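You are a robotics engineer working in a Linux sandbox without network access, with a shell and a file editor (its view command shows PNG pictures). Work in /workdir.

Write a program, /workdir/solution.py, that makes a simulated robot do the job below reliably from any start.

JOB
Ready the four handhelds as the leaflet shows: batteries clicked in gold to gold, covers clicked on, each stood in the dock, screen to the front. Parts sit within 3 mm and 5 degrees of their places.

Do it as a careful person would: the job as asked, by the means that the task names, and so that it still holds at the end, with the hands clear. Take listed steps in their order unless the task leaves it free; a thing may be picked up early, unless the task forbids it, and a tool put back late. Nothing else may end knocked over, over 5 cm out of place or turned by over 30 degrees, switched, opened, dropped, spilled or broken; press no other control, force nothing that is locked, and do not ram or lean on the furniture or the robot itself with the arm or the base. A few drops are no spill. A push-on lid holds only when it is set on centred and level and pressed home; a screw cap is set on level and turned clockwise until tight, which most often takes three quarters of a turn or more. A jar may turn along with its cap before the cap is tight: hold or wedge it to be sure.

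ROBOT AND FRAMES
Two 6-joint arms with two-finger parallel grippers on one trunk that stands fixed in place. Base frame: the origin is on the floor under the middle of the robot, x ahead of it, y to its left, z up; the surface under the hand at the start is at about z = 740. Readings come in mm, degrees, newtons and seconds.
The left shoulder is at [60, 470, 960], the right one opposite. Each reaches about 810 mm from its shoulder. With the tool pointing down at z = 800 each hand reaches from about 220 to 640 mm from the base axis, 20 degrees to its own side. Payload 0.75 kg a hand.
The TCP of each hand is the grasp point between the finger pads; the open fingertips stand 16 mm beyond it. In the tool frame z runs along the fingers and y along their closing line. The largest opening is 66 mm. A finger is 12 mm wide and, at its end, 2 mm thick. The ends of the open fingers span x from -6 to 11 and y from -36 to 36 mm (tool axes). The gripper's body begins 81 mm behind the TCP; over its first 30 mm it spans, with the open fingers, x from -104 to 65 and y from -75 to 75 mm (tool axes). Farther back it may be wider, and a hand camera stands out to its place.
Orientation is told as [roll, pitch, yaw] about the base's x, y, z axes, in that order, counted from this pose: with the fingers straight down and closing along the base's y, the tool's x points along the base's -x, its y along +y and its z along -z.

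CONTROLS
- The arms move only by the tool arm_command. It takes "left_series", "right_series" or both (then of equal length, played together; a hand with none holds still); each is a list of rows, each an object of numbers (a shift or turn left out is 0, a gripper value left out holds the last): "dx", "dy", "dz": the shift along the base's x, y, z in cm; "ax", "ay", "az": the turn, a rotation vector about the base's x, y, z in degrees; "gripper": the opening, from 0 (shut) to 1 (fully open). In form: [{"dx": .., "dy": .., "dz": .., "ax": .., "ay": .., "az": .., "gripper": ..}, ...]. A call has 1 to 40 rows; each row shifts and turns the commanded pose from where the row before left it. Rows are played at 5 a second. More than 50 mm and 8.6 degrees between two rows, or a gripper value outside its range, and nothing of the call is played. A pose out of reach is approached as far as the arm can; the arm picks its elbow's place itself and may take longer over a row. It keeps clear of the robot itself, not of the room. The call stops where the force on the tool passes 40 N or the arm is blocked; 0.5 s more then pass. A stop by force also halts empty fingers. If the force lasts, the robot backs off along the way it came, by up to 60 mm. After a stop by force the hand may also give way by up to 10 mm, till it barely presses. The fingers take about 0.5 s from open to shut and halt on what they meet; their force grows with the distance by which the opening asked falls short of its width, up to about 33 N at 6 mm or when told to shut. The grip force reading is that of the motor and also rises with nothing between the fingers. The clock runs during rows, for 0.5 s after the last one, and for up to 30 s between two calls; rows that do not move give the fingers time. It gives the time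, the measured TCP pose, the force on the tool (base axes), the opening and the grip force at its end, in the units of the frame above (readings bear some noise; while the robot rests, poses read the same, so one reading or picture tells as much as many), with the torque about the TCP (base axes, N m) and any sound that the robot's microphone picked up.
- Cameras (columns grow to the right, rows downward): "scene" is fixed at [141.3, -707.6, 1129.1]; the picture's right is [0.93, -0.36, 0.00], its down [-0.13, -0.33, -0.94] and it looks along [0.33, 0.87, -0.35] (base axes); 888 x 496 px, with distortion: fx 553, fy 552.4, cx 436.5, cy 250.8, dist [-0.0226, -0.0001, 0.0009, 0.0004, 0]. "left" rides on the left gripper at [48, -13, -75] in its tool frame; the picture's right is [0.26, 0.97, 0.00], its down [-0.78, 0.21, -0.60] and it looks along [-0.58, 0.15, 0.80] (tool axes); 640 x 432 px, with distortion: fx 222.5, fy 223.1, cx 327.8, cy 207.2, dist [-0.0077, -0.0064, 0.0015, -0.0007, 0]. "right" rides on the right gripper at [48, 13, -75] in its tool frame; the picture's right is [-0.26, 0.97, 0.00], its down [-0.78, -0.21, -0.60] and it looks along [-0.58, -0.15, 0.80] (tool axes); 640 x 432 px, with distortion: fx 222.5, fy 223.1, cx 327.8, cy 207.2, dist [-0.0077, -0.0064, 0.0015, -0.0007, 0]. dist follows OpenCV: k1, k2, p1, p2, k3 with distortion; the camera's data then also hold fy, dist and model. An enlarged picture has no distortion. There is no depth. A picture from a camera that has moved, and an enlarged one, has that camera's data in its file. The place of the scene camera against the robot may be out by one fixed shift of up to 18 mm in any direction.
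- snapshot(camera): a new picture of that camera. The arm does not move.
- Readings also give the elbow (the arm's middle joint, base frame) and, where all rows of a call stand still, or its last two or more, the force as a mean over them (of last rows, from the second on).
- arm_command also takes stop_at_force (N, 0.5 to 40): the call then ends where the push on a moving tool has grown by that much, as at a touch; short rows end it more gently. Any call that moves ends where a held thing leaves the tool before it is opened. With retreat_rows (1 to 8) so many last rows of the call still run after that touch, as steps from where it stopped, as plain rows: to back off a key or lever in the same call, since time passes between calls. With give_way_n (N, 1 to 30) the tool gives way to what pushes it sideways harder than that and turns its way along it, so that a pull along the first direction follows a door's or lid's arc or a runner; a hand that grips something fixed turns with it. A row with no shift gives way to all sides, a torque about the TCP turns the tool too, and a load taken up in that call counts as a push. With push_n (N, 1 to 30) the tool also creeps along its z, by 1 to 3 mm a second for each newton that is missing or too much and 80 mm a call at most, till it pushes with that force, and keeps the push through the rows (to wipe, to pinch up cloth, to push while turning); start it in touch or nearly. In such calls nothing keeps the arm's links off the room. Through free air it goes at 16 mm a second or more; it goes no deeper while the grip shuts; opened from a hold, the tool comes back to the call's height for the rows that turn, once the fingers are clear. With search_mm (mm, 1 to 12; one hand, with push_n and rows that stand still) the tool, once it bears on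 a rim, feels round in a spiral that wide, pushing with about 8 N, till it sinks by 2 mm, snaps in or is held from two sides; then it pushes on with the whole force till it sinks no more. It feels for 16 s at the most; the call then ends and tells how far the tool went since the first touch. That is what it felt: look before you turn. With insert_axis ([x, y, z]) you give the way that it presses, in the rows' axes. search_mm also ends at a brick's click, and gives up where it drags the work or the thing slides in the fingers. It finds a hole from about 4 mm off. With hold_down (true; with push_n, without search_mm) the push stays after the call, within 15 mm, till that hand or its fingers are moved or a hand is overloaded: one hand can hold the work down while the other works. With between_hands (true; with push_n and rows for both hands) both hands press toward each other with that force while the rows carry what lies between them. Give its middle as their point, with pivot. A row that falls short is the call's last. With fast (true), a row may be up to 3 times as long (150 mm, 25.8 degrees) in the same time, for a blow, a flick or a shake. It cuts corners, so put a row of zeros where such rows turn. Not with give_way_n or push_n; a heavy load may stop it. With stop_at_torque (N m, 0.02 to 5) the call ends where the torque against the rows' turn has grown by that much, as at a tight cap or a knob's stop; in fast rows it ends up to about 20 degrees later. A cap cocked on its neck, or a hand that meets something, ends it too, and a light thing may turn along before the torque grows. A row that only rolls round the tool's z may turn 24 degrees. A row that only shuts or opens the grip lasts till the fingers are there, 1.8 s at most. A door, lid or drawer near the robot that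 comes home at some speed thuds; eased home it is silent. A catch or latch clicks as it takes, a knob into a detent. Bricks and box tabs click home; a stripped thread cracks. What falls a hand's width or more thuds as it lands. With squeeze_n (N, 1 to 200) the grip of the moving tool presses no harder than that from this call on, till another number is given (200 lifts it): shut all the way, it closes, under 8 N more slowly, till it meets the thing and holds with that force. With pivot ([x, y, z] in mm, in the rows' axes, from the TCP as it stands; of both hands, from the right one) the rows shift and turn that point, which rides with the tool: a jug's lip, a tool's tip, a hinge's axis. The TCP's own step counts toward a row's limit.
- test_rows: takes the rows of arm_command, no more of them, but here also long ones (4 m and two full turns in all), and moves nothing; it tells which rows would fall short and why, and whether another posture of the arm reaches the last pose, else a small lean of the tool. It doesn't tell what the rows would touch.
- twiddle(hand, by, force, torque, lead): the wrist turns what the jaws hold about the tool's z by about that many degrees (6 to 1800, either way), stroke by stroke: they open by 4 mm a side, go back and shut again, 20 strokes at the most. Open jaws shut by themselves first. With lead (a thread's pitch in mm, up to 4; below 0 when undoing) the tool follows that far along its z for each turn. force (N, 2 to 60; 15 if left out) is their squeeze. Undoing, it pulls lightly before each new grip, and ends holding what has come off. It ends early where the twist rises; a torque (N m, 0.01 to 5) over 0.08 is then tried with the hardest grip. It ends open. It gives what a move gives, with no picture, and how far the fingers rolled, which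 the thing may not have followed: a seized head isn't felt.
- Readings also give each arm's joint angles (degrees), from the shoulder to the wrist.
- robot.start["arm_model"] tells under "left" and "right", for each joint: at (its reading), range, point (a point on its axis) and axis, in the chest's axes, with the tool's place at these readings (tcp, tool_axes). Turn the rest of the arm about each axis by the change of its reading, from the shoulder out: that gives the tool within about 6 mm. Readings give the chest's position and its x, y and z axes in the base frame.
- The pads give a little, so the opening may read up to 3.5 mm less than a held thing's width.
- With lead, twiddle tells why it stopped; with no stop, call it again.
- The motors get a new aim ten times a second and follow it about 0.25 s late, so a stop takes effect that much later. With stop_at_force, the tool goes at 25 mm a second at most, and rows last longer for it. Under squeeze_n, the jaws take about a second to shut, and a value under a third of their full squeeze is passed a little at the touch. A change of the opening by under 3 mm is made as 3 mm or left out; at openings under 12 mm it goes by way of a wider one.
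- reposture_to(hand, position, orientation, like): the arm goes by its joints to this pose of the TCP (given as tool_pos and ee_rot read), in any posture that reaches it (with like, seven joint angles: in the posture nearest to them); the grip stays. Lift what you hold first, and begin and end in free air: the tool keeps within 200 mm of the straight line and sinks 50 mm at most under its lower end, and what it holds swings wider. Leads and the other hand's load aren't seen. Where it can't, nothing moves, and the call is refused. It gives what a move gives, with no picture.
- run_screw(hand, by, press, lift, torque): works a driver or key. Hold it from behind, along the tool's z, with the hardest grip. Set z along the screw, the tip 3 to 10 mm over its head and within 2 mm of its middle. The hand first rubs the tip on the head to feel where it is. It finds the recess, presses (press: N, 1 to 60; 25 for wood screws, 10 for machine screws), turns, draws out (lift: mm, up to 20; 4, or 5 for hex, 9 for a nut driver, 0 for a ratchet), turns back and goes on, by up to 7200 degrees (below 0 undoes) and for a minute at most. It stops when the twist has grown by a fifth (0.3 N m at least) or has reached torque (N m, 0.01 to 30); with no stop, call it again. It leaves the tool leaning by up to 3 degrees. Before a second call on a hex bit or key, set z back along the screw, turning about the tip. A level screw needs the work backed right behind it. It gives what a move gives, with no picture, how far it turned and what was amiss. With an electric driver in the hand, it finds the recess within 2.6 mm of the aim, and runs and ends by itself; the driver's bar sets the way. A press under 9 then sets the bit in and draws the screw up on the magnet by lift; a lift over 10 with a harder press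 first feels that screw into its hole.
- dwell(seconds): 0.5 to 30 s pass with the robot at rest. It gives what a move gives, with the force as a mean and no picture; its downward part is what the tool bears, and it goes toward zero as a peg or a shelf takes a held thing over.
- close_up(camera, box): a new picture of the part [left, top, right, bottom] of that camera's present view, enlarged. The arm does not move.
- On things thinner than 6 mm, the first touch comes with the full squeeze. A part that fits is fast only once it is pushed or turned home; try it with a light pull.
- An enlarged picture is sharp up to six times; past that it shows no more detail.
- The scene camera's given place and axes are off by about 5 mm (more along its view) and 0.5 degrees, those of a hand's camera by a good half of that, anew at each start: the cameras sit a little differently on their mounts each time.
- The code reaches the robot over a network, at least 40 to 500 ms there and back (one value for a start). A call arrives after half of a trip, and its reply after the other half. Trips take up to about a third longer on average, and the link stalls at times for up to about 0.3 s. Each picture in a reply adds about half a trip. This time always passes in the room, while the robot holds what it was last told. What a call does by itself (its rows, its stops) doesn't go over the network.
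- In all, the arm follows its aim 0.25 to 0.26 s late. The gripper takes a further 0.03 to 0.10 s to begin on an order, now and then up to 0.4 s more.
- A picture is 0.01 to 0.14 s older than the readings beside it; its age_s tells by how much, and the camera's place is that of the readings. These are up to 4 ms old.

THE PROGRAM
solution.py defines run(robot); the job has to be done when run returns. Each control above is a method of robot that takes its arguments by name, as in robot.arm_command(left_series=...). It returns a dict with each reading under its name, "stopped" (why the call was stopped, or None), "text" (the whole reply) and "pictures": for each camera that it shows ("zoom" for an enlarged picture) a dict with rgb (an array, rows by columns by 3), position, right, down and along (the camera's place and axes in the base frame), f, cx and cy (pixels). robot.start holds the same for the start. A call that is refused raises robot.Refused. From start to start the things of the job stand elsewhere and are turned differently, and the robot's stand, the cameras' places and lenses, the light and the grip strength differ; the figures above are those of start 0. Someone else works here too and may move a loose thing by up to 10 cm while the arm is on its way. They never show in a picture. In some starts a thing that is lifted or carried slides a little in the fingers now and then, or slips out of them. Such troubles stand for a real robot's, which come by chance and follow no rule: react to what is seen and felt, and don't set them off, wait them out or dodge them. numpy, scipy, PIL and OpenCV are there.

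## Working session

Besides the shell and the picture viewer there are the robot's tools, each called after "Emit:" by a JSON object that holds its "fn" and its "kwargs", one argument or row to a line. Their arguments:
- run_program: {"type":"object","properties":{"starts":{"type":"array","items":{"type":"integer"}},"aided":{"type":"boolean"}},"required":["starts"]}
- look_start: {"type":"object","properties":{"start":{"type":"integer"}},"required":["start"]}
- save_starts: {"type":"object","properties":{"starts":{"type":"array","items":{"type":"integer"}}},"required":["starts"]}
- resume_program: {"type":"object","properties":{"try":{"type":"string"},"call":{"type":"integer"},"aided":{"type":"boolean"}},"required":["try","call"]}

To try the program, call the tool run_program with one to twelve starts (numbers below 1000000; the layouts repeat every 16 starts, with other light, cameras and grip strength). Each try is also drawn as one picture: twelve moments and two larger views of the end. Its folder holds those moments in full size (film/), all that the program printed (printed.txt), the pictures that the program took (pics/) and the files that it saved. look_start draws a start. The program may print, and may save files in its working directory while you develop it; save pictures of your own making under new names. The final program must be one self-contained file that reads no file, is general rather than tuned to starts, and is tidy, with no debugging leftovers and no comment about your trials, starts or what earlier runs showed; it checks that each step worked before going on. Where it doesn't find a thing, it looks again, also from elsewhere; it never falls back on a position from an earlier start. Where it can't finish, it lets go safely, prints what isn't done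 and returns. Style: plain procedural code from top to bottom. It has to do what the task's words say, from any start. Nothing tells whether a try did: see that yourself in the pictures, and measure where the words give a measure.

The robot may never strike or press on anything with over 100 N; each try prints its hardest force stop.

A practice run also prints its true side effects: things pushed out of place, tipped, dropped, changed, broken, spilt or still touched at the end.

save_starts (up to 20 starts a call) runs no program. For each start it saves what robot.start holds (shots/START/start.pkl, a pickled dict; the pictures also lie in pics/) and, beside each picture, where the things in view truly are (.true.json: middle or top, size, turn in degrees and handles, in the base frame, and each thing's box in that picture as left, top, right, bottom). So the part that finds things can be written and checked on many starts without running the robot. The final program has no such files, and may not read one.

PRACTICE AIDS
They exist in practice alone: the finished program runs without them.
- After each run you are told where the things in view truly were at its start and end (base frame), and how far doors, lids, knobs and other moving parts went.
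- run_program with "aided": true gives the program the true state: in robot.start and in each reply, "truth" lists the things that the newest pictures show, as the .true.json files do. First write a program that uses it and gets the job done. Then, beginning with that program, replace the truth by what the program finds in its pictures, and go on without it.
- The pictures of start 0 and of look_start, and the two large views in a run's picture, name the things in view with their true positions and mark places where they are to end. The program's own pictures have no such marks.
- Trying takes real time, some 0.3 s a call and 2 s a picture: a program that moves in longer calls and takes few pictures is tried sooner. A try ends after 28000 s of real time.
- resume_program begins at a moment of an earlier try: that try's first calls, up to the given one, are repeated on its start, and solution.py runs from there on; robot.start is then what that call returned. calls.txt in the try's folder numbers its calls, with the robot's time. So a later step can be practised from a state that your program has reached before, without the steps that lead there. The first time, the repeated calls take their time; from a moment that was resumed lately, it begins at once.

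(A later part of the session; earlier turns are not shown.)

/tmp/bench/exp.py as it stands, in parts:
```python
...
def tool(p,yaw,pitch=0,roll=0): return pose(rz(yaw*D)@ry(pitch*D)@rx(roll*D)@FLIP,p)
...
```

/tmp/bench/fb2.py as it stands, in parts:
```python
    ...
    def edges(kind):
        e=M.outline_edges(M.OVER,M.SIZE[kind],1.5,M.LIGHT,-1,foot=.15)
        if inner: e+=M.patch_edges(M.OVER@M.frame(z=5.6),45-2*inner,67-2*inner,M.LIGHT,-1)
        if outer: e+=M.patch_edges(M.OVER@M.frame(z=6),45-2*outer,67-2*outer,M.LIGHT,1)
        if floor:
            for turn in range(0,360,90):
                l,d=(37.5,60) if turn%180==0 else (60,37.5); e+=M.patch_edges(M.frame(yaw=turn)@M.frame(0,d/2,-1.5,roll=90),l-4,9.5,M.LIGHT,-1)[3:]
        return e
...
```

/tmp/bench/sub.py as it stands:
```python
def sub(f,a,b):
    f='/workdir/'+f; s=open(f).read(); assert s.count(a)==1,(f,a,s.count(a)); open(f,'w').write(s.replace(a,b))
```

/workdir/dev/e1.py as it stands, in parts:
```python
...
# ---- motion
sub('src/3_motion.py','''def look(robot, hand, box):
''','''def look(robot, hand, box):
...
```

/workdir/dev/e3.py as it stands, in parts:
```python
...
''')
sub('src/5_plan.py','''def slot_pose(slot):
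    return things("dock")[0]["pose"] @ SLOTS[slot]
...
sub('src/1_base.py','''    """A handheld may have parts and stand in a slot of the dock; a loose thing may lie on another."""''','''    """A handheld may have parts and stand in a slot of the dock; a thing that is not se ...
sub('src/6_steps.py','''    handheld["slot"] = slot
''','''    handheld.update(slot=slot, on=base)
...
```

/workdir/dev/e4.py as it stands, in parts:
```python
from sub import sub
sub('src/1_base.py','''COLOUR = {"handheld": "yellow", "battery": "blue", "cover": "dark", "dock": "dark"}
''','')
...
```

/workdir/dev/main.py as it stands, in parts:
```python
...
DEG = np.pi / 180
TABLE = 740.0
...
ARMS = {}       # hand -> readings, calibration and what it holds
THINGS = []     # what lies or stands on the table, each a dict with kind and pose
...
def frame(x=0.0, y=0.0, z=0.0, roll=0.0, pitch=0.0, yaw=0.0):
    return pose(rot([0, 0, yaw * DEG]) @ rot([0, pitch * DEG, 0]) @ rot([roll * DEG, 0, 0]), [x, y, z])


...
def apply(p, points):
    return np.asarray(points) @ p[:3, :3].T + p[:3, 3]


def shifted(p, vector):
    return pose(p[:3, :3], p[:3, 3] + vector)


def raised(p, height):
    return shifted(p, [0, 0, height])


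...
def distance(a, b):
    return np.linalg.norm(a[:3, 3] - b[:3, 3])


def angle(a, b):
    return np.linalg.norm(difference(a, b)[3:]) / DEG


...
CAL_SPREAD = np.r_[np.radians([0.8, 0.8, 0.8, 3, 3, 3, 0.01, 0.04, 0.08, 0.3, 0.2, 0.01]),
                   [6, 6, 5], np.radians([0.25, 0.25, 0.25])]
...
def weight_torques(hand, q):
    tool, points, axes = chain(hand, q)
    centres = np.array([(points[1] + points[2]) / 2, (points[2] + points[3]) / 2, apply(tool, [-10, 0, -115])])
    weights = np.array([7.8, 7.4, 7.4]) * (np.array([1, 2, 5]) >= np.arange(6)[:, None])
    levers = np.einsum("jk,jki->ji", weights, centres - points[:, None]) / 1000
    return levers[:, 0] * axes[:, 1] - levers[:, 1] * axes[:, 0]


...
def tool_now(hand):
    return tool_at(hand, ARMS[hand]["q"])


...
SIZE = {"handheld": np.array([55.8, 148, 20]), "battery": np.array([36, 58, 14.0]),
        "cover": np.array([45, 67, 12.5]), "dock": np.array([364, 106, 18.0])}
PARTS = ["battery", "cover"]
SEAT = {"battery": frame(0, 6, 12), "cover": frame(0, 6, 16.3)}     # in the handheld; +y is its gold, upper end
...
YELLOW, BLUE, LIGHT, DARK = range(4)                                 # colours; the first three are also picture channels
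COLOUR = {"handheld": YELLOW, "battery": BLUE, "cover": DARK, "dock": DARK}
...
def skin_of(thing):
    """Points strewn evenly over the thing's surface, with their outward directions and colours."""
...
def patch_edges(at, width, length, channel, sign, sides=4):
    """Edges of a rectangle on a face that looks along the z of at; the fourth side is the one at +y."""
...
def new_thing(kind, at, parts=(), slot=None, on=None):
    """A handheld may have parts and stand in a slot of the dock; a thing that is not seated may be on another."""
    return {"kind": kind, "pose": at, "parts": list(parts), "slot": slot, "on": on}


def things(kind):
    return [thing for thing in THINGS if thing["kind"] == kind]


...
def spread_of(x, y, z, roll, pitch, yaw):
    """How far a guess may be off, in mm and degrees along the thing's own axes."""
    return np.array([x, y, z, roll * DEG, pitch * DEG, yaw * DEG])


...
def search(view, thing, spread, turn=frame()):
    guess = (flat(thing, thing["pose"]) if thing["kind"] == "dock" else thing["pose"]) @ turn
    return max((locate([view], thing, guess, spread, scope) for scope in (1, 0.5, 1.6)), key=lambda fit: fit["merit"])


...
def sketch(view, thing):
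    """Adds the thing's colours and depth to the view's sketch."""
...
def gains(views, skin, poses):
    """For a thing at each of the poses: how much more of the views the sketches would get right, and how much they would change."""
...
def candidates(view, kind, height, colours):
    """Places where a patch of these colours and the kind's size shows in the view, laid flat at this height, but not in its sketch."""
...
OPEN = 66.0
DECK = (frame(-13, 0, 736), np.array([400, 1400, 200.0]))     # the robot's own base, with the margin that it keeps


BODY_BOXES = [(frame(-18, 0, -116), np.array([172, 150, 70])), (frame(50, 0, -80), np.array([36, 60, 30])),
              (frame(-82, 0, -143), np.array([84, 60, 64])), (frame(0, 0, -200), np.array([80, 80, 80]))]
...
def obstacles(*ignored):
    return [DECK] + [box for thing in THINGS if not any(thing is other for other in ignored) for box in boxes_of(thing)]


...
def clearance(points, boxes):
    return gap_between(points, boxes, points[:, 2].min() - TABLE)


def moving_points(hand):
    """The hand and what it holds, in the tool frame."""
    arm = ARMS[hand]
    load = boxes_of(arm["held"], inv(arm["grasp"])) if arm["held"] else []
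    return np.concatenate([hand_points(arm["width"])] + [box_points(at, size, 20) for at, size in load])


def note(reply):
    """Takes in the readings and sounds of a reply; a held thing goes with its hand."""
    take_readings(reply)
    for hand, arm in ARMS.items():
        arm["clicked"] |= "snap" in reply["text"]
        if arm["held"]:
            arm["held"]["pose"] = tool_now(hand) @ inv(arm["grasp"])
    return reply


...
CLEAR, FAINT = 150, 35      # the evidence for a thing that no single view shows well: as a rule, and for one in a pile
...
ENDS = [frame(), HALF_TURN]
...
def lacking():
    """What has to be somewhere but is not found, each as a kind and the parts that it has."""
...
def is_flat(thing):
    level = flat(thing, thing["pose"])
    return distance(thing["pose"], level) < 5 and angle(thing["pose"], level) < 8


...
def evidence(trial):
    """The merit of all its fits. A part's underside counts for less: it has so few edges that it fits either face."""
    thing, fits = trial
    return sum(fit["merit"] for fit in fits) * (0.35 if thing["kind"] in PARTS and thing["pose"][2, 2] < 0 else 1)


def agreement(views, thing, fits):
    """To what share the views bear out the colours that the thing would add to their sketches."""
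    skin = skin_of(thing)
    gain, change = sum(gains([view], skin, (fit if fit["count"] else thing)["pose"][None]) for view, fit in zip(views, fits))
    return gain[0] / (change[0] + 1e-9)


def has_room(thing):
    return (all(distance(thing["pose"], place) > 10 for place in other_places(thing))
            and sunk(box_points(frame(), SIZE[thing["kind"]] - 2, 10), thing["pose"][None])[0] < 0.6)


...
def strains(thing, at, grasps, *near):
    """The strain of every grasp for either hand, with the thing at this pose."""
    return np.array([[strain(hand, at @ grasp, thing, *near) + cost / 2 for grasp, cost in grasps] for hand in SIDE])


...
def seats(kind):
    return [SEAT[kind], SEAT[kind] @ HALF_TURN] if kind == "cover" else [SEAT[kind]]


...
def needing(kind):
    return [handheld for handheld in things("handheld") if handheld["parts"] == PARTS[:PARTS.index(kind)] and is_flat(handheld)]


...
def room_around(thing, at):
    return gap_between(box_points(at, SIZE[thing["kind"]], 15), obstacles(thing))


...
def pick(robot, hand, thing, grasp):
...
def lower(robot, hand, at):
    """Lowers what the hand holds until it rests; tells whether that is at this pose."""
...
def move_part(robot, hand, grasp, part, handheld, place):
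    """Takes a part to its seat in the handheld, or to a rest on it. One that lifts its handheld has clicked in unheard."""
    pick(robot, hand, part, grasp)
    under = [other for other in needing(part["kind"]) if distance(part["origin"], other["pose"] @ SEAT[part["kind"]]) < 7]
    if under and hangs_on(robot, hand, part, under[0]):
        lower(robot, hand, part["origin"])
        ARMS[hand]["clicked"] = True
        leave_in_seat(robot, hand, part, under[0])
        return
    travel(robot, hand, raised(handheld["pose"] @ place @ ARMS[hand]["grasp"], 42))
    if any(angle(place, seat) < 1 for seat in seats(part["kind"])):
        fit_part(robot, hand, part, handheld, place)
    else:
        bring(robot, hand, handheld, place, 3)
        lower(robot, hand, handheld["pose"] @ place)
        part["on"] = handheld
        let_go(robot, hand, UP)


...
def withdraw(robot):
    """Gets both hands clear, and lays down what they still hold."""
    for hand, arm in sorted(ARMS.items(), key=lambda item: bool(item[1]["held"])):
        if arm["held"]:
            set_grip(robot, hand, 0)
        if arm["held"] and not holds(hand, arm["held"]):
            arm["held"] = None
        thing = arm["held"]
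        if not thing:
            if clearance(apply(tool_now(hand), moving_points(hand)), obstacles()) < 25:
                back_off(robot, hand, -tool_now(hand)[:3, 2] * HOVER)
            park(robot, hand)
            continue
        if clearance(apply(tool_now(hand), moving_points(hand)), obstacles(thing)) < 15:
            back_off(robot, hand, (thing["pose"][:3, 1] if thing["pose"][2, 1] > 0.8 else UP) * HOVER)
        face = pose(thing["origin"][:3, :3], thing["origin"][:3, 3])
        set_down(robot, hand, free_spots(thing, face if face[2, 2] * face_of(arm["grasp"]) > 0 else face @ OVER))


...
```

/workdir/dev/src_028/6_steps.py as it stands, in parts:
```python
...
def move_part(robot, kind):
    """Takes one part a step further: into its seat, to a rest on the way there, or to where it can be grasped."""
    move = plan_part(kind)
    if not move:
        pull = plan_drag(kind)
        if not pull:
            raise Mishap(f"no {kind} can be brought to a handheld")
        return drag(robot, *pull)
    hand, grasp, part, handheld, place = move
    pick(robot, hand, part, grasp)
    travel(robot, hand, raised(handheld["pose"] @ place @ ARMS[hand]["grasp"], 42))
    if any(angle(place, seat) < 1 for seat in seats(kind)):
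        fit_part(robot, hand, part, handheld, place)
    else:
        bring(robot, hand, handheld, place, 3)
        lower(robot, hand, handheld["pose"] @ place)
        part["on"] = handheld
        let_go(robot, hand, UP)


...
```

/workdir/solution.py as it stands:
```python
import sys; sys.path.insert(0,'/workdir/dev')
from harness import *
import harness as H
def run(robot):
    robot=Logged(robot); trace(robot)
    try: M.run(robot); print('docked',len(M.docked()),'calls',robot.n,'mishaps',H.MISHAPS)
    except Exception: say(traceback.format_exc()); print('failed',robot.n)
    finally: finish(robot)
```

```bash
cd /workdir && cat src/2_vision.py
```

```text
# ---------------------------------------------------------------- seeing

CONTRAST = np.array([0.5, 0.35, 0.45])
RAIL = 0.78     # the gripper's rail hides what lies farther below the optical axis than this slope
SCATTER = np.random.default_rng(0).uniform(-1, 1, (900, 6)) * (np.arange(900) > 0)[:, None]


def make_view(hand, picture):
    """A picture as yellowness, blueness and brightness, with the pixels that the fingers leave free."""
    rgb = cv2.GaussianBlur(picture["rgb"].astype(np.float32), (0, 0), 0.8)
    total = rgb.sum(2) + 30
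    yellow = 3 * (rgb[..., :2].mean(2) - rgb[..., 2]) / total
    arm = ARMS[hand]
    view = {"hand": hand, "q": arm["q"], "width": arm["width"], "image": np.dstack([yellow, -yellow, np.log(total)]),
            "f": picture["f"], "centre": np.array([picture["cx"], picture["cy"]])}
    update_view(view)
    return view


def update_view(view):
    """Places the view's camera by the present calibration and masks the gripper."""
    hand = view["hand"]
    view["camera"] = tool_at(hand, view["q"]) @ mount(hand)
    free = np.ones(view["image"].shape[:2], np.uint8)
    free[max(0, int(view["centre"][1] + RAIL * view["f"])):] = 0
    for side in (-1, 1):
        corners = project(view, apply(inv(mount(hand)), finger_sections(view["width"], side)))
        for k in range(len(corners) - 1):
            hull = cv2.convexHull(corners[k:k + 2].reshape(-1, 2).round().astype(np.int32))
            cv2.fillConvexPoly(free, hull, 0)
    free = cv2.erode(free, np.ones((5, 5), np.uint8), borderValue=0)
    view["free"] = free.astype(bool)


def project(view, points):
    return points[..., :2] / np.maximum(points[..., 2:], 5.0) * view["f"] + view["centre"]


def lookup(image, pixels, *channel):
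    column = np.clip(pixels[..., 0] + 0.5, 0, image.shape[1] - 1).astype(int)
    row = np.clip(pixels[..., 1] + 0.5, 0, image.shape[0] - 1).astype(int)
    return image[(row, column, *channel)]


def entry(eye, rays, at, size):
    """At what multiple of its length each ray from the eye enters the box; infinite if it passes by."""
    start, rays = apply(inv(at), eye), rays @ at[:3, :3] + 1e-9
    a, b = (-size / 2 - start) / rays, (size / 2 - start) / rays
    enter, leave = np.minimum(a, b).max(-1), np.maximum(a, b).min(-1)
    return np.where((enter < leave) & (leave > 0), enter, np.inf)


def hidden(eye, points, boxes):
    result = np.zeros(len(points), bool)
    for at, size in boxes:
        result |= entry(eye, points - eye, at, size) < 1
    return result


def facing_edges(view, model, at, boxes):
    """The model's edge points that no solid hides, in the camera's frame, with their outward directions."""
    local = inv(view["camera"]) @ at
    point = apply(local, model["point"])
    along, n1, n2 = [model[key] @ local[:3, :3].T for key in ("along", "n1", "n2")]
    ray = unit(point)
    a, b = (n1 * ray).sum(1), (n2 * ray).sum(1)
    out = unit(np.cross(along, ray))
    out *= np.sign((out * (n2 + n1 * model["outline"][:, None])).sum(1))[:, None]
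    point = point + out * model["radius"][:, None]
    index = np.nonzero(np.where(model["outline"], a * b < 0, a < -0.12) & (point[:, 2] > 15))[0]
    index = index[~hidden(view["camera"][:3, 3], apply(view["camera"], point[index]), boxes)]
    return index, point[index], out[index]


def contrasts(view, model, at, boxes, steps):
    """The contrast across the model's edges after each of these steps, which are in its own axes."""
    index, point, out = facing_edges(view, model, at, boxes)
    if lookup(view["free"], project(view, point)).sum() < 8:
        return np.zeros(len(steps))
    keep = slice(None, None, 1 + len(index) // 130)
    index, point, out = index[keep], point[keep], out[keep]
    local = inv(view["camera"]) @ at
    shift, turn = steps[:, :3] @ local[:3, :3].T, steps[:, 3:] @ local[:3, :3].T
    pixels = project(view, point + shift[:, None] + np.cross(turn[:, None], point - local[:3, 3]))
    across = unit(out[:, :2]) * np.maximum(1.5, np.clip(0.2 * steps[:, :3].max(), 0.7, 5) * view["f"] / point[:, 2:])
    channel = model["channel"][index]
    step = lookup(view["image"], pixels - across, channel) - lookup(view["image"], pixels + across, channel)
    return np.where(lookup(view["free"], pixels), np.tanh(step * model["sign"][index] / CONTRAST[channel]), 0.15).sum(1)


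def rough_fit(views, model, at, boxes, spread):
    """Tries poses within the spread, in narrowing rounds, for the best contrast across the edges."""
    for scale in (2.0, 0.8, 0.3):
        steps = SCATTER * spread * scale
        at = at @ nudged(frame(), steps[sum(contrasts(view, model, at, boxes, steps) for view in views).argmax()])
    return at


def find_edges(view, model, at, boxes, reach):
    """Searches the picture across each visible edge point; gives the finds and how many were sought."""
    index, point, out = facing_edges(view, model, at, boxes)
    pixels = project(view, point)
    free = lookup(view["free"], pixels)
    index, pixels, out = index[free], pixels[free], out[free]
    if not len(index):
        return index, pixels, out, 0
    across, offsets, rows = unit(out[:, :2]), np.arange(-reach - 2.0, reach + 3), np.arange(len(index))
    profile = 0
    for aside in (-1.5, 0, 1.5):
        line = (pixels + aside * across[:, ::-1] * [1, -1])[:, None] + offsets[:, None] * across[:, None]
        profile = profile + cv2.remap(view["image"], line.astype(np.float32), None, cv2.INTER_LINEAR,
                                      borderMode=cv2.BORDER_REPLICATE)[rows, :, model["channel"][index]]
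    slope = (profile[:, :-2] - profile[:, 2:]) / 6 * model["sign"][index][:, None]
    left, middle, right, offsets = slope[:, :-2], slope[:, 1:-1], slope[:, 2:], offsets[2:-2]
    peak = (middle >= left) & (middle > right) & (middle > 0.025)
    merit = np.sqrt(np.where(peak, middle, 0)) * np.exp(-0.5 * (offsets / reach) ** 2)
    k = merit.argmax(1)
    left, middle, right, found = left[rows, k], middle[rows, k], right[rows, k], peak[rows, k]
    offset = offsets[k] + 0.5 * (left - right) / np.minimum(left - 2 * middle + right, -1e-9)
    return index[found], (pixels + offset[:, None] * across)[found], out[found], len(index)


def edge_errors(view, model, at, index, pixels, out):
    """Pixel distances of the finds from the model's edges, and how a nudge of the model changes them."""
    camera = view["camera"]
    point = apply(at, model["point"][index])
    ray = np.c_[(pixels - view["centre"]) / view["f"], np.ones(len(index))]
    normal = unit(np.cross(model["along"][index] @ at[:3, :3].T @ camera[:3, :3], ray))
    normal *= np.sign((normal * out).sum(1))[:, None]
    local = apply(inv(camera), point)
    scale = view["f"] / local[:, 2] / np.linalg.norm(normal[:, :2], axis=1)
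    slope = normal @ camera[:3, :3].T * scale[:, None]
    error = ((normal * local).sum(1) + model["radius"][index]) * scale
    return error, np.c_[slope, np.cross(point - at[:3, 3], slope)]


def fine_fit(views, model, at, boxes, guess, spread, reaches):
    """Least-squares fit of the edges, held to the guess by the spread."""
    axes = np.kron(np.eye(2), guess[:3, :3])
    prior = axes @ np.diag(spread ** -2.0) @ axes.T
    for reach in reaches:
        finds = [find_edges(view, model, at, boxes, reach) for view in views]
        index, sought = np.concatenate([find[0] for find in finds]), sum(find[3] for find in finds)
        if len(index) < 10:
            return {"pose": at, "share": 0.0, "count": 0}
        for k in range(3):
            errors = [edge_errors(view, model, at, *find[:3]) for view, find in zip(views, finds)]
            error, slope = map(np.concatenate, zip(*errors))
            noise = max(0.6, reach / (3 + 2 * k))
            weight = model["weight"][index] / (noise ** 2 + error ** 2) / 4
            info = slope.T @ (slope * weight[:, None])
            at = nudged(at, -np.linalg.solve(info + prior, slope.T @ (weight * error) + prior @ difference(at, guess)))
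    count = (np.abs(error) < np.maximum(1.0, 0.5 * np.linalg.norm(slope[:, :3], axis=1))).sum()
    return {"pose": at, "share": count / sought, "count": count, "info": info}


def spread_of(x, y, z, roll, pitch, yaw):
    """How far a guess may be off, in mm and degrees along the thing's own axes."""
    return np.array([x, y, z, roll * DEG, pitch * DEG, yaw * DEG])


def locate(views, thing, guess, spread, scope=1.0):
    """Fits the thing to the views near the guess, but not onto another of its kind; the scope widens the search."""
    from_below = all(apply(inv(guess), view["camera"][:3, 3])[2] < 0 for view in views)
    model, own = model_of(thing, from_below)
    others = [box for other in THINGS if other is not thing and distance(other["pose"], guess) > 8
              for box in boxes_of(other)]
    at = rough_fit(views, model, guess, others + [(guess @ place, size) for place, size in own], spread * scope)
    for reaches in ((7, 4), (3, 3)):
        fit = fine_fit(views, model, at, others + [(at @ place, size) for place, size in own], guess, spread, reaches)
        at = fit["pose"]
    if any(distance(at, place) < 7 for place in other_places(thing)):
        fit.update(count=0, share=0.0)
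    faint = thing["kind"] == "dock" or thing["kind"] in PARTS and (thing["on"] or from_below)
    fit["good"] = fit["count"] >= 14 and fit["share"] > (0.9 if fit["count"] < 24 else 0.5 if faint else 0.65)
    fit["merit"] = fit["count"] * fit["share"] ** 2
    return fit


def search(view, thing, spread, turn=frame()):
    guess = (flat(thing, thing["pose"]) if thing["kind"] == "dock" else thing["pose"]) @ turn
    return max((locate([view], thing, guess, spread, scope) for scope in (1, 0.5, 1.6)), key=lambda fit: fit["merit"])


def start_sketch(view):
    """Sorts the view's pixels by colour, and starts a sketch of what is known with the bare table."""
    yellow, _, light = np.moveaxis(view["image"], 2, 0)
    table = view["free"] & (light >= np.percentile(light[view["free"]], 70))
    yellow, light = yellow - np.median(yellow[table]), light - np.median(light[table])
    colours = np.select([yellow > 0.27, yellow < 0.11 * light - 0.14, light < -0.45], [YELLOW, BLUE, DARK], LIGHT)
    pixels = np.dstack(np.indices(light.shape)[::-1])
    rays = np.dstack([(pixels - view["centre"]) / view["f"], np.ones(light.shape)]) @ view["camera"][:3, :3].T
    depth = view["free"] * (view["camera"][2, 3] - TABLE) / np.maximum(-rays[..., 2], 0.01)
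    view.update(colours=np.uint8(colours), rays=np.float32(rays), depth=np.float32(depth),
                sketch=np.full(light.shape, LIGHT, np.uint8))


def sketch(view, thing):
    """Adds the thing's colours and depth to the view's sketch."""
    for at, size, colour in coloured_boxes(thing["kind"], thing["parts"], thing["pose"]):
        corners = project(view, apply(inv(view["camera"]), box_points(at, size, 1000)))
        (left, top), (right, bottom) = np.maximum([corners.min(0), corners.max(0) + 2], 0).astype(int)
        area = np.s_[top:bottom, left:right]
        depth = entry(view["camera"][:3, 3], view["rays"][area], at, size)
        view["sketch"][area][depth < view["depth"][area]] = colour
        view["depth"][area] = np.minimum(depth, view["depth"][area])


def sketch_floor(view):
    """Adds the dark areas that run out of the picture: they lie beyond the table, or show better in another view."""
    dark = np.uint8(view["free"] & (view["colours"] == DARK) & (view["sketch"] != DARK))
    labels = cv2.connectedComponents(cv2.morphologyEx(dark, cv2.MORPH_OPEN, np.ones((5, 5), np.uint8)))[1]
    border = np.r_[labels[3], labels[-4], labels[:, 3], labels[:, -4]]
    view["sketch"][np.isin(labels, border[border > 0])] = DARK


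def gains(views, skin, poses):
    """For a thing at each of the poses: how much more of the views the sketches would get right, and how much they would change."""
    points, outs, colours = skin
    result = np.zeros((2, len(poses)))
    for view in views:
        local = inv(view["camera"]) @ poses
        seen = points @ local[:, :3, :3].swapaxes(1, 2) + local[:, None, :3, 3]
        facing = np.linalg.inv(local)[:, :3, 3] @ outs.T - (points * outs).sum(1)
        pixels, depth = project(view, seen), np.maximum(seen[..., 2], 5)
        shown, known = lookup(view["colours"], pixels), lookup(view["sketch"], pixels)
        area = np.maximum(facing, 0) / depth ** 3 * (depth < lookup(view["depth"], pixels)) * (known != colours)
        result += [(area * (shown == colours) - area * (shown == known)).sum(1), area.sum(1)]
    return result


def candidates(view, kind, height, colours):
    """Places where a patch of these colours and the kind's size shows in the view, laid flat at this height, but not in its sketch."""
    cell = 6 if kind == "dock" else 4
    x, y = np.meshgrid(np.arange(120, 800, cell), np.arange(-760, 760, cell))
    local = apply(inv(view["camera"]), np.dstack([x, y, np.full(x.shape, height)]))
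    near = np.linalg.norm(local, axis=2) < 2.3 * (view["camera"][2, 3] - height)
    fresh = view["free"] & np.isin(view["colours"], colours) & (view["colours"] != view["sketch"])
    value = np.float32(lookup(fresh, project(view, local)) & near)
    half = SIZE[kind][:2] / 2
    radius = int(np.hypot(*half) / cell) + 4
    u, v = np.mgrid[-radius:radius + 1, -radius:radius + 1][::-1] * cell
    yaws, scores = np.arange(0, 180, 5 if kind == "dock" else 10), []
    for cos, sin in zip(np.cos(yaws * DEG), np.sin(yaws * DEG)):
        beyond = np.maximum(np.abs(u * cos + v * sin) - half[0], np.abs(v * cos - u * sin) - half[1])
        inside, ring = beyond < 0, (beyond > cell) & (beyond < 3.5 * cell)
        kernel = (inside / inside.sum() - ring / ring.sum()).astype(np.float32)
        scores.append(cv2.filter2D(value, -1, kernel, borderType=cv2.BORDER_CONSTANT))
    score, best, result = np.max(scores, 0), np.argmax(scores, 0), []
    while score.max() > 0.25 and len(result) < (1 if kind == "dock" else 8):
        k = np.unravel_index(score.argmax(), score.shape)
        result.append(frame(x[k], y[k], height - SIZE[kind][2] / 3, yaw=yaws[best[k]]))
        score[np.hypot(x - x[k], y - y[k]) < 40] = 0
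    return result


def calibrate_mount(hand, views):
    """Places the camera against the fingers, whose outline shows in the brightest of many views."""
    edges, half = [], views[0]["width"] / 2
    for s in (-1, 1):
        near, far = np.array([8.4, s * half, 13.9]), np.array([-1.2, s * half, 13.9])
        for a, b, out in ((near + [0, s * 2.36, 0], [14.8, s * (half + 15.3), -17.1], [1, 0, 1]),
                          (near, far, [0, -s, 1]), (far, [-17.7, s * (half + 4.5), -32.1], [0, -s, 0])):
            edges.append((a, np.array(b), [-0.6, 0, -0.8], out, 0.0, False, LIGHT, -1, 1.0))
    view = dict(views[0], image=np.max([v["image"] for v in views], 0), camera=ARMS[hand]["mount"],
                free=np.ones_like(views[0]["free"]))
    model, spread = sample_edges(edges, 1.5), spread_of(5, 5, 5, 0.05, 0.05, 0.05)
    fit = fine_fit([view], model, rough_fit([view], model, frame(), [], spread), [], frame(), spread, (10, 6, 4, 3, 3))
    if fit["share"] > 0.5:
        ARMS[hand]["mount shift"] = -fit["pose"][:3, 3]
    return fit["share"] > 0.5


def calibrate_arms(views):
    """Adjusts both arms' calibration and the things' places so that all sightings agree."""
    hands, n = list(ARMS), len(CAL_START)
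    first_view = 2 * n + 3 * len(THINGS)
    shake = np.tile(spread_of(0.8, 0.8, 0.6, 0.2, 0.2, 0.1), len(views))
    prior = np.r_[np.tile(CAL_SPREAD, 2), np.tile(spread_of(100, 100, 30, 0, 0, 30)[[0, 1, 5]], len(THINGS)), shake] ** -2
    column = {id(thing): 2 * n + 3 * k for k, thing in enumerate(THINGS)}
    blocks = []
    for k, view in enumerate(views):
        hand, q = view["hand"], view["q"]
        tool, points, axes = chain(hand, q)
        camera = tool_at(hand, q) @ mount(hand)
        joints = np.r_[np.cross(axes, camera[:3, 3] - points).T, axes.T]
        by_cal = np.c_[joints, joints * weight_torques(hand, q), np.eye(6)[:, :3], np.r_[np.zeros((3, 3)), tool[:3, :3]]]
        for sighting in view["sightings"]:
            thing, seen, lever, rows = sighting["thing"], camera @ sighting["local"], np.eye(6), np.zeros((6, len(prior)))
            lever[:3, 3:] = np.cross(np.eye(3), seen[:3, 3] - camera[:3, 3]).T
            rows[:, n * hands.index(hand):][:, :n] = lever @ by_cal
            rows[:, first_view + 6 * k:][:, :6] = lever
            rows[:, column[id(thing)]:][:, :3] = -np.eye(6)[:, [0, 1, 5]]
            root = np.linalg.cholesky(sighting["info"] + 1e-6 * np.eye(6)).T
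            blocks.append((root @ rows, root @ difference(seen, thing["pose"])))
    if not blocks:
        return
    rows, errors = np.array([b[0] for b in blocks]), np.array([b[1] for b in blocks])
    strayed = np.zeros(len(prior))
    strayed[:2 * n] = np.concatenate([ARMS[hand]["cal"] - CAL_START for hand in hands])
    weight = np.ones(len(blocks))
    for _ in range(5):
        weighted = (rows * weight[:, None, None]).reshape(-1, len(prior)).T
        step = -np.linalg.solve(weighted @ rows.reshape(-1, len(prior)) + np.diag(prior),
                                weighted @ errors.ravel() + prior * strayed)
        weight = 1 / (1 + ((rows @ step + errors) ** 2).sum(1) / 12)
    for k, hand in enumerate(hands):
        ARMS[hand]["cal"] = ARMS[hand]["cal"] + step[n * k:n * k + n]
    for thing in THINGS:
        x, y, yaw = step[column[id(thing)]:][:3]
        thing["pose"] = nudged(thing["pose"], np.array([x, y, 0, 0, 0, yaw]))
    for view in views:
        update_view(view)
```

```bash
cd /workdir && cat src/4_survey.py; cat dev/build.py
```

```text
# ---------------------------------------------------------------- looking the table over

SURVEY_BOX = [60, 0, 580, 310]

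# Where the left hand looks from, as x, y, z, roll, pitch and yaw; the right one mirrors it.
SURVEY = [(270, 500, 1000, 0, 0, 0), (450, 500, 990, 0, 0, -30), (430, 330, 970, 0, 15, -75),
          (300, 300, 930, -20, 0, 35), (270, 130, 980, 0, 0, 0), (430, 110, 960, 0, -30, -10),
          (330, 40, 930, 0, -25, -150)]
SECOND_SURVEY = [(360, 620, 960, 0, 0, 20), (540, 540, 960, 0, -25, 0), (540, 300, 980, 0, -35, 0),
                 (420, 220, 930, 0, 0, 90), (340, 90, 900, 0, 0, 0), (360, 200, 910, 0, 0, -100),
                 (350, 420, 910, 0, 0, -140)]

COUNT = 4
CLEAR, FAINT = 150, 35      # the evidence for a thing that no single view shows well: as a rule, and for one in a pile
SMALL = ["handheld"] + PARTS
LEVEL = spread_of(7, 7, 2, 0.7, 0.7, 6)
UNTRIED = spread_of(6, 6, 10, 2.5, 2.5, 6)
ANYHOW = spread_of(14, 14, 14, 25, 30, 25)
ROUGHLY = spread_of(4, 4, 5, 8, 12, 7)
ENDS = [frame(), HALF_TURN]
TURNS = ENDS + [OVER @ end for end in ENDS]
SIDES = [frame(), frame(pitch=90), frame(roll=90)]
AS_FOUND = spread_of(3, 3, 2, 0.5, 0.5, 1.5)
AS_LEFT = spread_of(4, 4, 4, 1.5, 1.5, 1.5)


def take_views(robot, poses):
    views = []
    for hand, s in SIDE.items():
        park(robot, OTHER[hand])
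        set_grip(robot, hand, OPEN)
        for x, y, z, roll, pitch, yaw in poses:
            tool = frame(x, s * y, z, s * roll, pitch, s * yaw) @ DOWN
            while clearance(apply(tool, hand_points(OPEN)), obstacles()) < 30:
                tool = raised(tool, 15)
            travel(robot, hand, tool)
            views.append(look(robot, hand, SURVEY_BOX))
    return views


def lacking():
    """What has to be somewhere but is not found, each as a kind and the parts that it has."""
    wanted = ([("dock", [])] + [("handheld", [part for part in PARTS if k < CLICKED.count(part)]) for k in range(COUNT)]
              + [(part, []) for part in PARTS for _ in range(CLICKED.count(part), COUNT)])
    for thing in THINGS:
        wanted.remove((thing["kind"], thing["parts"]))
    return wanted


def is_flat(thing):
    level = flat(thing, thing["pose"])
    return distance(thing["pose"], level) < 5 and angle(thing["pose"], level) < 8


def worth(fit):
    return fit["merit"] * fit["good"]


def sighting_of(view, thing, fit):
    return {"thing": thing, "local": inv(view["camera"]) @ fit["pose"], "info": fit["info"], "merit": fit["merit"]}


def sightings_in(view, kind, spread):
    """The things of the kind that this view alone shows lying on the table."""
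    for guess in candidates(view, kind, TABLE + SIZE[kind][2], [COLOUR[kind]]):
        fit = max((search(view, new_thing(kind, guess), spread, turn) for turn in ENDS[:2 - (kind == "cover")]), key=worth)
        if fit["good"]:
            yield sighting_of(view, new_thing(kind, flat(new_thing(kind, guess), fit["pose"])), fit)


def sight_small_things(views, spread):
    THINGS.clear()
    for view in views:
        start_sketch(view)
        view["sightings"] = [sighting for kind in SMALL for sighting in sightings_in(view, kind, spread)]


def gather(views, radius):
    """Makes one thing of the sightings that lie within the radius of a better one."""
    THINGS.clear()
    for view, sighting in sorted([(v, s) for v in views for s in v["sightings"]], key=lambda pair: -pair[1]["merit"]):
        kind = sighting["thing"]["kind"]
        seen = flat(sighting["thing"], view["camera"] @ sighting["local"])
        near = [thing for thing in things(kind) if distance(thing["pose"], seen) < radius]
        if not near:
            THINGS.append(new_thing(kind, seen))
        sighting["thing"] = (near or THINGS[-1:])[0]
        if angle(sighting["thing"]["pose"], seen) > 90:
            sighting["local"] = sighting["local"] @ HALF_TURN


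def calibrate_roughly(views):
    """A first calibration of the arms, by the small things that show in several views."""
    for hand in SIDE:
        calibrate_mount(hand, [view for view in views if view["hand"] == hand])
    for view in views:
        update_view(view)
    sight_small_things(views, UNTRIED)
    for radius in (0, 35, 25):
        gather(views, radius)
        calibrate_arms(views)


def try_out(views, thing):
    """Fits the thing's edges in all views; one that lies flat is placed by the best of them."""
    if not is_flat(thing):
        return thing, [locate([view], thing, thing["pose"], AS_LEFT) for view in views]
    fits = [locate([view], thing, flat(thing, thing["pose"]), AS_FOUND) for view in views]
    return dict(thing, pose=flat(thing, max(fits, key=worth)["pose"])), fits


def evidence(trial):
    """The merit of all its fits. A part's underside counts for less: it has so few edges that it fits either face."""
    thing, fits = trial
    return sum(fit["merit"] for fit in fits) * (0.35 if thing["kind"] in PARTS and thing["pose"][2, 2] < 0 else 1)


def agreement(views, thing, fits):
    """To what share the views bear out the colours that the thing would add to their sketches."""
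    skin = skin_of(thing)
    gain, change = sum(gains([view], skin, (fit if fit["count"] else thing)["pose"][None]) for view, fit in zip(views, fits))
    return gain[0] / (change[0] + 1e-9)


def has_room(thing):
    return (all(distance(thing["pose"], place) > 10 for place in other_places(thing))
            and sunk(box_points(frame(), SIZE[thing["kind"]] - 2, 10), thing["pose"][None])[0] < 0.6)


def accept(views, supposed, bar=None):
    """Keeps the supposed things whose edges and colours show best, as far as they are lacking; tells whether any was kept.

    Where no bar is set for the evidence, the things are expected, and colours that agree well make up for faint edges.
    """
    count = len(THINGS)
    for thing, fits in sorted([try_out(views, thing) for thing in supposed], key=evidence, reverse=True):
        colours = agreement(views, thing, fits) if (thing["kind"], thing["parts"]) in lacking() and has_room(thing) else 0
        needed = bar or (FAINT if colours > 0.8 else CLEAR)
        if colours > 0.4 and (thing["slot"] is not None or max(map(worth, fits)) > 20 or evidence((thing, fits)) > needed):
            THINGS.append(thing)
            for view, fit in zip(views, fits):
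                sketch(view, thing)
                view["sightings"] += [sighting_of(view, thing, fit)] if fit["good"] else []
    return len(THINGS) > count


def showing(views, skin, poses):
    return [view for view in views if gains([view], skin, poses)[1].any()]


def sunk(points, poses):
    """For each of the poses, the share of the points that it puts into the table or a known thing."""
    placed = points @ poses[:, :3, :3].swapaxes(1, 2) + poses[:, None, :3, 3]
    inside = placed[..., 2] < TABLE - 1
    for at, size in obstacles():
        inside |= (np.abs(apply(inv(at), placed)) < size / 2 - 1.5).all(2)
    return inside.mean(1)


def climb(views, skin, poses):
    """Tries poses around these, in narrowing rounds, for the one that accounts for most of the views."""
    views = showing(views, skin, poses)
    for scale in (1, 0.7, 0.45, 0.3, 0.15, 0.08):
        for steps in ([nudged(frame(), step * ANYHOW * scale) for step in SCATTER[:70]], TURNS):
            poses = (poses[:, None] @ np.array(steps)).reshape(-1, 4, 4)
            merit = gains(views, skin, poses)[0] * np.exp(-3 * sunk(skin[0][::4], poses))
            poses = poses[np.argsort(-merit)[:10]]
    return poses[0]


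def support_of(thing):
    """What the thing lies or leans on, unless that is the table alone."""
    points = box_points(thing["pose"], SIZE[thing["kind"]], 8)
    gaps = [(gap_between(points, boxes_of(other)), other) for other in THINGS if other is not thing]
    return None if is_flat(thing) else min([(6, None)] + gaps, key=lambda pair: pair[0])[1]


def stands_at(handheld, place, height=0.0):
    """Whether the handheld is at this place of the dock, or up to so much above it."""
    place = things("dock")[0]["pose"] @ place
    above = np.clip(apply(inv(place), handheld["pose"][:3, 3])[1], 0, height)
    return distance(handheld["pose"], place @ frame(0, above)) < 5 and angle(handheld["pose"], place) < 6


def hunt(views, kind, parts, bar):
    """Looks for one more thing of the kind, however it may lie."""
    thing = new_thing(kind, frame(), parts)
    skin = skin_of(thing)
    colours = [colour for colour in set(skin[2]) if colour != LIGHT]
    guesses = [guess for view in views for lift in (0, 25, 70)
               for guess in candidates(view, kind, TABLE + SIZE[kind][2] + lift, colours)
               if not lift or gap_between(guess[None, :3, 3], obstacles()[1:]) < SIZE[kind][1] / 2]
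    guesses += [base["pose"] @ slot @ LEAN for base in things("dock") for slot in SLOTS if parts == PARTS]
    seeds = [np.array([guess @ side @ turn for side in SIDES for turn in TURNS])
             for guess in guesses if not GROUND or inset(guess) > -110]
    seeds.sort(key=lambda poses: -gains(views, skin, poses)[0].max())
    found = []
    for poses in seeds:
        if len(found) < 4 and all(distance(poses[0], place) > 30 for pair in found for place in pair):
            found.append((poses[0], climb(views, skin, poses)))
    ways = []
    for _, at in found:
        gain, near = gains(views, skin, at @ np.array(TURNS))[0], showing(views, skin, at[None])
        ways += [dict(thing, pose=locate(near, thing, at @ turn, ROUGHLY)["pose"])
                 for turn, own in zip(TURNS, gain) if own > 0.75 * gain.max()]
    ways = [dict(way, on=support_of(way)) for way in ways]
    accept(views, [way for way in ways if way["on"] or clearance(apply(way["pose"], skin[0]), []) < 6], bar)


def find_things(views, expected, bars):
    """Looks for each thing where it is expected, and then anywhere. One that is found may account for what hid another."""
    THINGS.clear()
    for view in views:
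        start_sketch(view)
        view["sightings"] = []
    if not accept(views, [thing for thing in expected if thing["kind"] == "dock"]):
        accept(views, [sighting["thing"] for view in views for spread in (LEVEL, 2 * LEVEL)
                       for sighting in sightings_in(view, "dock", spread)])
    for bar in bars:
        for kind in SMALL:
            accept(views, [thing for thing in expected if thing["kind"] == kind])
        for view in views:
            sketch_floor(view)
        for kind, parts in lacking():
            if kind != "dock":
                hunt(views, kind, parts, bar)
        if not lacking():
            break
    for thing in THINGS:
        thing["on"] = support_of(thing)
    for handheld, _, slot in product(undocked(), things("dock"), range(len(SLOTS))):
        if stands_at(handheld, SLOTS[slot] @ LEAN):
            handheld["slot"] = slot


def survey(robot):
    """Finds all things afresh, from further places too if one is lacking."""
    first, views = not GROUND, []
    expected = [thing for thing in THINGS if is_flat(thing) or thing["slot"] is not None]
    for poses, bars in ((SURVEY, [CLEAR, CLEAR]), (SECOND_SURVEY, [CLEAR, CLEAR, FAINT])):
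        views += take_views(robot, poses)
        if first:
            calibrate_roughly(views)
            sight_small_things(views, LEVEL)
            expected = [sighting["thing"] for view in views for sighting in view["sightings"]]
        find_things(views, expected, bars)
        if not lacking():
            break
    if first:
        calibrate_arms(views)
        GROUND.extend(point[:2] for thing in THINGS for point in box_points(*boxes_of(thing)[0], 1000))
import glob
src=''.join(open(f).read() for f in sorted(glob.glob('/workdir/src/[0-9]_*.py'))).rstrip()+'\n'
open('/workdir/dev/main.py','w').write(src); print(len(src.split('\n')),'lines')
```

```bash
cd /workdir && cat > dev/tidy.py <<'E'
import ast,re,collections
s=open('/workdir/dev/main.py').read(); t=ast.parse(s)
loads=collections.Counter(n.id for n in ast.walk(t) if isinstance(n,ast.Name) and isinstance(n.ctx,ast.Load))
tops=[]
for n in t.body:
    if isinstance(n,(ast.FunctionDef,ast.ClassDef)): tops.append(n.name)
    elif isinstance(n,ast.Assign): tops+=[x.id for g in n.targets for x in ast.walk(g) if isinstance(x,ast.Name)]
    elif isinstance(n,(ast.Import,ast.ImportFrom)): tops+=[a.asname or a.name for a in n.names]
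print('unused top',[x for x in tops if not loads[x]],'dups',[x for x,c in collections.Counter(tops).items() if c>1])
for f in [n for n in t.body if isinstance(n,ast.FunctionDef)]:
    st={n.id for n in ast.walk(f) if isinstance(n,ast.Name) and isinstance(n.ctx,ast.Store)}|{a.arg for a in ast.walk(f) if isinstance(a,ast.arg)}
    ld={n.id for n in ast.walk(f) if isinstance(n,ast.Name) and isinstance(n.ctx,ast.Load)}
    u=st-ld-{'_'}; sh=st&set(tops)
    if u or sh: print(f.name,'unused',u,'shadows',sh)
for i,l in enumerate(s.split('\n'),1):
    if len(l)>120: print(i,len(l),l)
E
python3 dev/tidy.py
```

```text
unused top ['run'] dups []
218 121 YELLOW, BLUE, LIGHT, DARK = range(4)                                 # colours; the first three are also picture channels
305 121         gold = [edge for x in (-10, 0, 10) for edge in patch_edges(frame(x, 29.1, roll=-90), 6.1, 11, BLUE, -1, sides=2)]
627 132     """For a thing at each of the poses: how much more of the views the sketches would get right, and how much they would change."""
642 135     """Places where a patch of these colours and the kind's size shows in the view, laid flat at this height, but not in its sketch."""
688 122     prior = np.r_[np.tile(CAL_SPREAD, 2), np.tile(spread_of(100, 100, 30, 0, 0, 30)[[0, 1, 5]], len(THINGS)), shake] ** -2
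696 121         by_cal = np.c_[joints, joints * weight_torques(hand, q), np.eye(6)[:, :3], np.r_[np.zeros((3, 3)), tool[:3, :3]]]
698 122             thing, seen, lever, rows = sighting["thing"], camera @ sighting["local"], np.eye(6), np.zeros((6, len(prior)))
1032 123         fit = max((search(view, new_thing(kind, guess), spread, turn) for turn in ENDS[:2 - (kind == "cover")]), key=worth)
1087 125     gain, change = sum(gains([view], skin, (fit if fit["count"] else thing)["pose"][None]) for view, fit in zip(views, fits))
1097 123     """Keeps the supposed things whose edges and colours show best, as far as they are lacking; tells whether any was kept.
1103 122         colours = agreement(views, thing, fits) if (thing["kind"], thing["parts"]) in lacking() and has_room(thing) else 0
1105 123         if colours > 0.4 and (thing["slot"] is not None or max(map(worth, fits)) > 20 or evidence((thing, fits)) > needed):
1177 123     """Looks for each thing where it is expected, and then anywhere. One that is found may account for what hid another."""
1251 124     """A cost for having the hand there, open around the thing or else shut: for joints near their limits and tight gaps."""
1299 128     return [handheld for handheld in things("handheld") if handheld["parts"] == PARTS[:PARTS.index(kind)] and is_flat(handheld)]
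1309 126     puts = [[(strains(parts[0], handheld["pose"] @ seat, grasps, handheld, *resting), handheld, seat) for seat in seats(kind)]
1360 131             room = min([room_around(thing, shifted(at, way * part)) for part in range(20, length, 20)] + [room_around(thing, end)])
1406 122     """A skew grasp takes two opposite edges. It reaches a far slot, but holds the handheld only while that is upright."""
1439 123         tools = [(hand, at @ grasp @ frame(z=-gap)) for hand, grasp in ((giver, given), (taker, taken)) for gap in (0, 70)]
1624 123         lower(robot, hand, raised(thing["pose"], -clearance(apply(tool_now(hand), moving_points(hand)), obstacles(thing))))
1701 123     """Takes a part to its seat in the handheld, or to a rest on it. One that lifts its handheld has clicked in unheard."""
1703 122     under = [other for other in needing(part["kind"]) if distance(part["origin"], other["pose"] @ SEAT[part["kind"]]) < 7]
```

```bash
cd /workdir/dev && cp main.py main_053.py && python3 - <<'E'
from sub import sub
sub('src/1_base.py','''YELLOW, BLUE, LIGHT, DARK = range(4)                                 # colours; the first three are also picture channels''',
'''YELLOW, BLUE, LIGHT, DARK = range(4)                                 # the first three are also picture channels''')
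sub('src/1_base.py','''        gold = [edge for x in (-10, 0, 10) for edge in patch_edges(frame(x, 29.1, roll=-90), 6.1, 11, BLUE, -1, sides=2)]
''','''        gold = [edge for x in (-10, 0, 10)
                for edge in patch_edges(frame(x, 29.1, roll=-90), 6.1, 11, BLUE, -1, sides=2)]
''')
sub('src/2_vision.py','''    """For a thing at each of the poses: how much more of the views the sketches would get right, and how much they would change."""''',
'''    """For a thing at each of the poses: how much more the sketches would get right, and how much they would change."""''')
sub('src/2_vision.py','''    """Places where a patch of these colours and the kind's size shows in the view, laid flat at this height, but not in its sketch."""''',
'''    """Where the view, but not its sketch, shows a level patch of these colours and the kind's size at this height."""''')
sub('src/2_vision.py','''    prior = np.r_[np.tile(CAL_SPREAD, 2), np.tile(spread_of(100, 100, 30, 0, 0, 30)[[0, 1, 5]], len(THINGS)), shake] ** -2
''','''    prior = np.r_[np.tile(CAL_SPREAD, 2), np.tile([100, 100, 30 * DEG], len(THINGS)), shake] ** -2
''')
sub('src/2_vision.py','''        by_cal = np.c_[joints, joints * weight_torques(hand, q), np.eye(6)[:, :3], np.r_[np.zeros((3, 3)), tool[:3, :3]]]
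''','''        by_mount = np.r_[np.zeros((3, 3)), tool[:3, :3]]
        by_cal = np.c_[joints, joints * weight_torques(hand, q), np.eye(6)[:, :3], by_mount]
''')
sub('src/2_vision.py','''            thing, seen, lever, rows = sighting["thing"], camera @ sighting["local"], np.eye(6), np.zeros((6, len(prior)))
''','''            thing, seen = sighting["thing"], camera @ sighting["local"]
            lever, rows = np.eye(6), np.zeros((6, len(prior)))
''')
sub('src/4_survey.py','''    for guess in candidates(view, kind, TABLE + SIZE[kind][2], [COLOUR[kind]]):
        fit = max((search(view, new_thing(kind, guess), spread, turn) for turn in ENDS[:2 - (kind == "cover")]), key=worth)
''','''    turns = ENDS[:1] if kind == "cover" else ENDS
    for guess in candidates(view, kind, TABLE + SIZE[kind][2], [COLOUR[kind]]):
        fit = max((search(view, new_thing(kind, guess), spread, turn) for turn in turns), key=worth)
''')
sub('src/4_survey.py','''    skin = skin_of(thing)
    gain, change = sum(gains([view], skin, (fit if fit["count"] else thing)["pose"][None]) for view, fit in zip(views, fits))
''','''    skin, poses = skin_of(thing), [(fit if fit["count"] else thing)["pose"] for fit in fits]
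    gain, change = sum(gains([view], skin, at[None]) for view, at in zip(views, poses))
''')
sub('src/4_survey.py','''    """Keeps the supposed things whose edges and colours show best, as far as they are lacking; tells whether any was kept.
''','''    """Keeps the lacking things among the supposed ones whose edges and colours show best; tells whether any was kept.
''')
sub('src/4_survey.py','''        colours = agreement(views, thing, fits) if (thing["kind"], thing["parts"]) in lacking() and has_room(thing) else 0
        needed = bar or (FAINT if colours > 0.8 else CLEAR)
        if colours > 0.4 and (thing["slot"] is not None or max(map(worth, fits)) > 20 or evidence((thing, fits)) > needed):
''','''        if (thing["kind"], thing["parts"]) not in lacking() or not has_room(thing):
            continue
        colours = agreement(views, thing, fits)
        needed = bar or (FAINT if colours > 0.8 else CLEAR)
        shown = max(map(worth, fits)) > 20 or evidence((thing, fits)) > needed
        if colours > 0.4 and (shown or thing["slot"] is not None):
''')
sub('src/4_survey.py','''    """Looks for each thing where it is expected, and then anywhere. One that is found may account for what hid another."""''',
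'''    """Looks for each thing where it is expected, then anywhere. One that is found may explain what hid another."""''')
sub('src/5_plan.py','''    """A cost for having the hand there, open around the thing or else shut: for joints near their limits and tight gaps."""''',
'''    """A cost for joints near their limits and for tight gaps, with the hand open around the thing or else shut."""''')
sub('src/5_plan.py','''    return [handheld for handheld in things("handheld") if handheld["parts"] == PARTS[:PARTS.index(kind)] and is_flat(handheld)]
''','''    """The handhelds that lie ready for a part of this kind."""
    before = PARTS[:PARTS.index(kind)]
    return [handheld for handheld in things("handheld") if handheld["parts"] == before and is_flat(handheld)]
''')
sub('src/5_plan.py','''    puts = [[(strains(parts[0], handheld["pose"] @ seat, grasps, handheld, *resting), handheld, seat) for seat in seats(kind)]
            for handheld in needy]
''','''    puts = [[(strains(parts[0], handheld["pose"] @ seat, grasps, handheld, *resting), handheld, seat)
             for seat in seats(kind)] for handheld in needy]
''')
sub('src/5_plan.py','''            room = min([room_around(thing, shifted(at, way * part)) for part in range(20, length, 20)] + [room_around(thing, end)])
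''','''            stages = [shifted(at, way * part) for part in range(20, length, 20)] + [end]
            room = min(room_around(thing, stage) for stage in stages)
''')
sub('src/5_plan.py','''    """A skew grasp takes two opposite edges. It reaches a far slot, but holds the handheld only while that is upright."""''',
'''    """A skew grasp takes two opposite edges. It reaches a far slot, but holds the handheld only while upright."""''')
sub('src/5_plan.py','''        tools = [(hand, at @ grasp @ frame(z=-gap)) for hand, grasp in ((giver, given), (taker, taken)) for gap in (0, 70)]
''','''        tools = [(hand, at @ grasp @ frame(z=-gap))
                 for hand, grasp in ((giver, given), (taker, taken)) for gap in (0, 70)]
''')
sub('src/6_steps.py','''        lower(robot, hand, raised(thing["pose"], -clearance(apply(tool_now(hand), moving_points(hand)), obstacles(thing))))
''','''        lower(robot, hand, raised(thing["pose"], -clearance_now(hand)))
''')
sub('src/6_steps.py','''            if clearance(apply(tool_now(hand), moving_points(hand)), obstacles()) < 25:
''','''            if clearance_now(hand) < 25:
''')
sub('src/6_steps.py','''        if clearance(apply(tool_now(hand), moving_points(hand)), obstacles(thing)) < 15:
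''','''        if clearance_now(hand) < 15:
''')
sub('src/3_motion.py','''def note(reply):
''','''def clearance_now(hand):
    return clearance(apply(tool_now(hand), moving_points(hand)), obstacles(ARMS[hand]["held"]))


def note(reply):
''')
sub('src/6_steps.py','''    """Takes a part to its seat in the handheld, or to a rest on it. One that lifts its handheld has clicked in unheard."""
    pick(robot, hand, part, grasp)
    under = [other for other in needing(part["kind"]) if distance(part["origin"], other["pose"] @ SEAT[part["kind"]]) < 7]
''','''    """Takes a part to its seat in the handheld, or to a rest on it. One that lifts a handheld has clicked unheard."""
    kind = part["kind"]
    pick(robot, hand, part, grasp)
    under = [other for other in needing(kind) if distance(part["origin"], other["pose"] @ SEAT[kind]) < 7]
''')
sub('src/6_steps.py','''    if any(angle(place, seat) < 1 for seat in seats(part["kind"])):''','''    if any(angle(place, seat) < 1 for seat in seats(kind)):''')
sub('src/3_motion.py','''DECK = (frame(-13, 0, 736), np.array([400, 1400, 200.0]))     # the robot's own base, with the margin that it keeps


BODY_BOXES''','''DECK = (frame(-13, 0, 736), np.array([400, 1400, 200.0]))     # the robot's own base, with the margin that it keeps

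# The gripper's body, its camera, its lever and the wrist, in the tool frame.
BODY_BOXES''')
E
cd /workdir && python3 dev/build.py && python3 dev/tidy.py && cd dev && timeout 500 python3 b9.py 053_start364:576 053_start360:126 && timeout 200 python3 b11.py 053_start364
```

```text
1874 lines
unused top ['run'] dups []
053_start364:576 [] 1s drag ['right', 'cover[ 653.6 -185.2  746.2] [180.    0.   38.4]', '[ -7.   -5.5 -19.2] [ 0.  36.  38.4]', array([-118.7,  -17.5,    0. ])]
053_start360:126 [] 1s move_part ['left', '[ 0.   4.9 16.1] [-180.  -10.  -90.]', 'battery[311.1 321.6 747. ] [   0.     0.  -148.9]', 'handheld[303.1 231.3 750. ] [  0.    0.  -96.8]', '[ 0.  6. 12.] [0. 0. 0.]']
053_start364 12 new 4 l>3 r>0 l~ r>1 l~ r>2
```

```bash
cd /workdir && cp dev/main.py solution.py && rm -rf dev/src_054 && cp -r src dev/src_054 && cp dev/main.py dev/main_054.py && python3 -c "import ast;ast.parse(open('solution.py').read())" && grep -nE "open\(|import|print\(" solution.py
```

```text
6:from itertools import combinations, islice, permutations, product
8:import cv2
9:import numpy as np
1853:            print(f"Not done: {COUNT - CLICKED.count(kind)} of the handhelds have no {kind} clicked in.")
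1855:        print(f"Not done: {COUNT - len(docked())} of the handhelds do not stand in the dock.")
1868:            print(f"Looking the table over again: {mishap}.")
1872:        print(f"The hands are not clear: {mishap}.")
```

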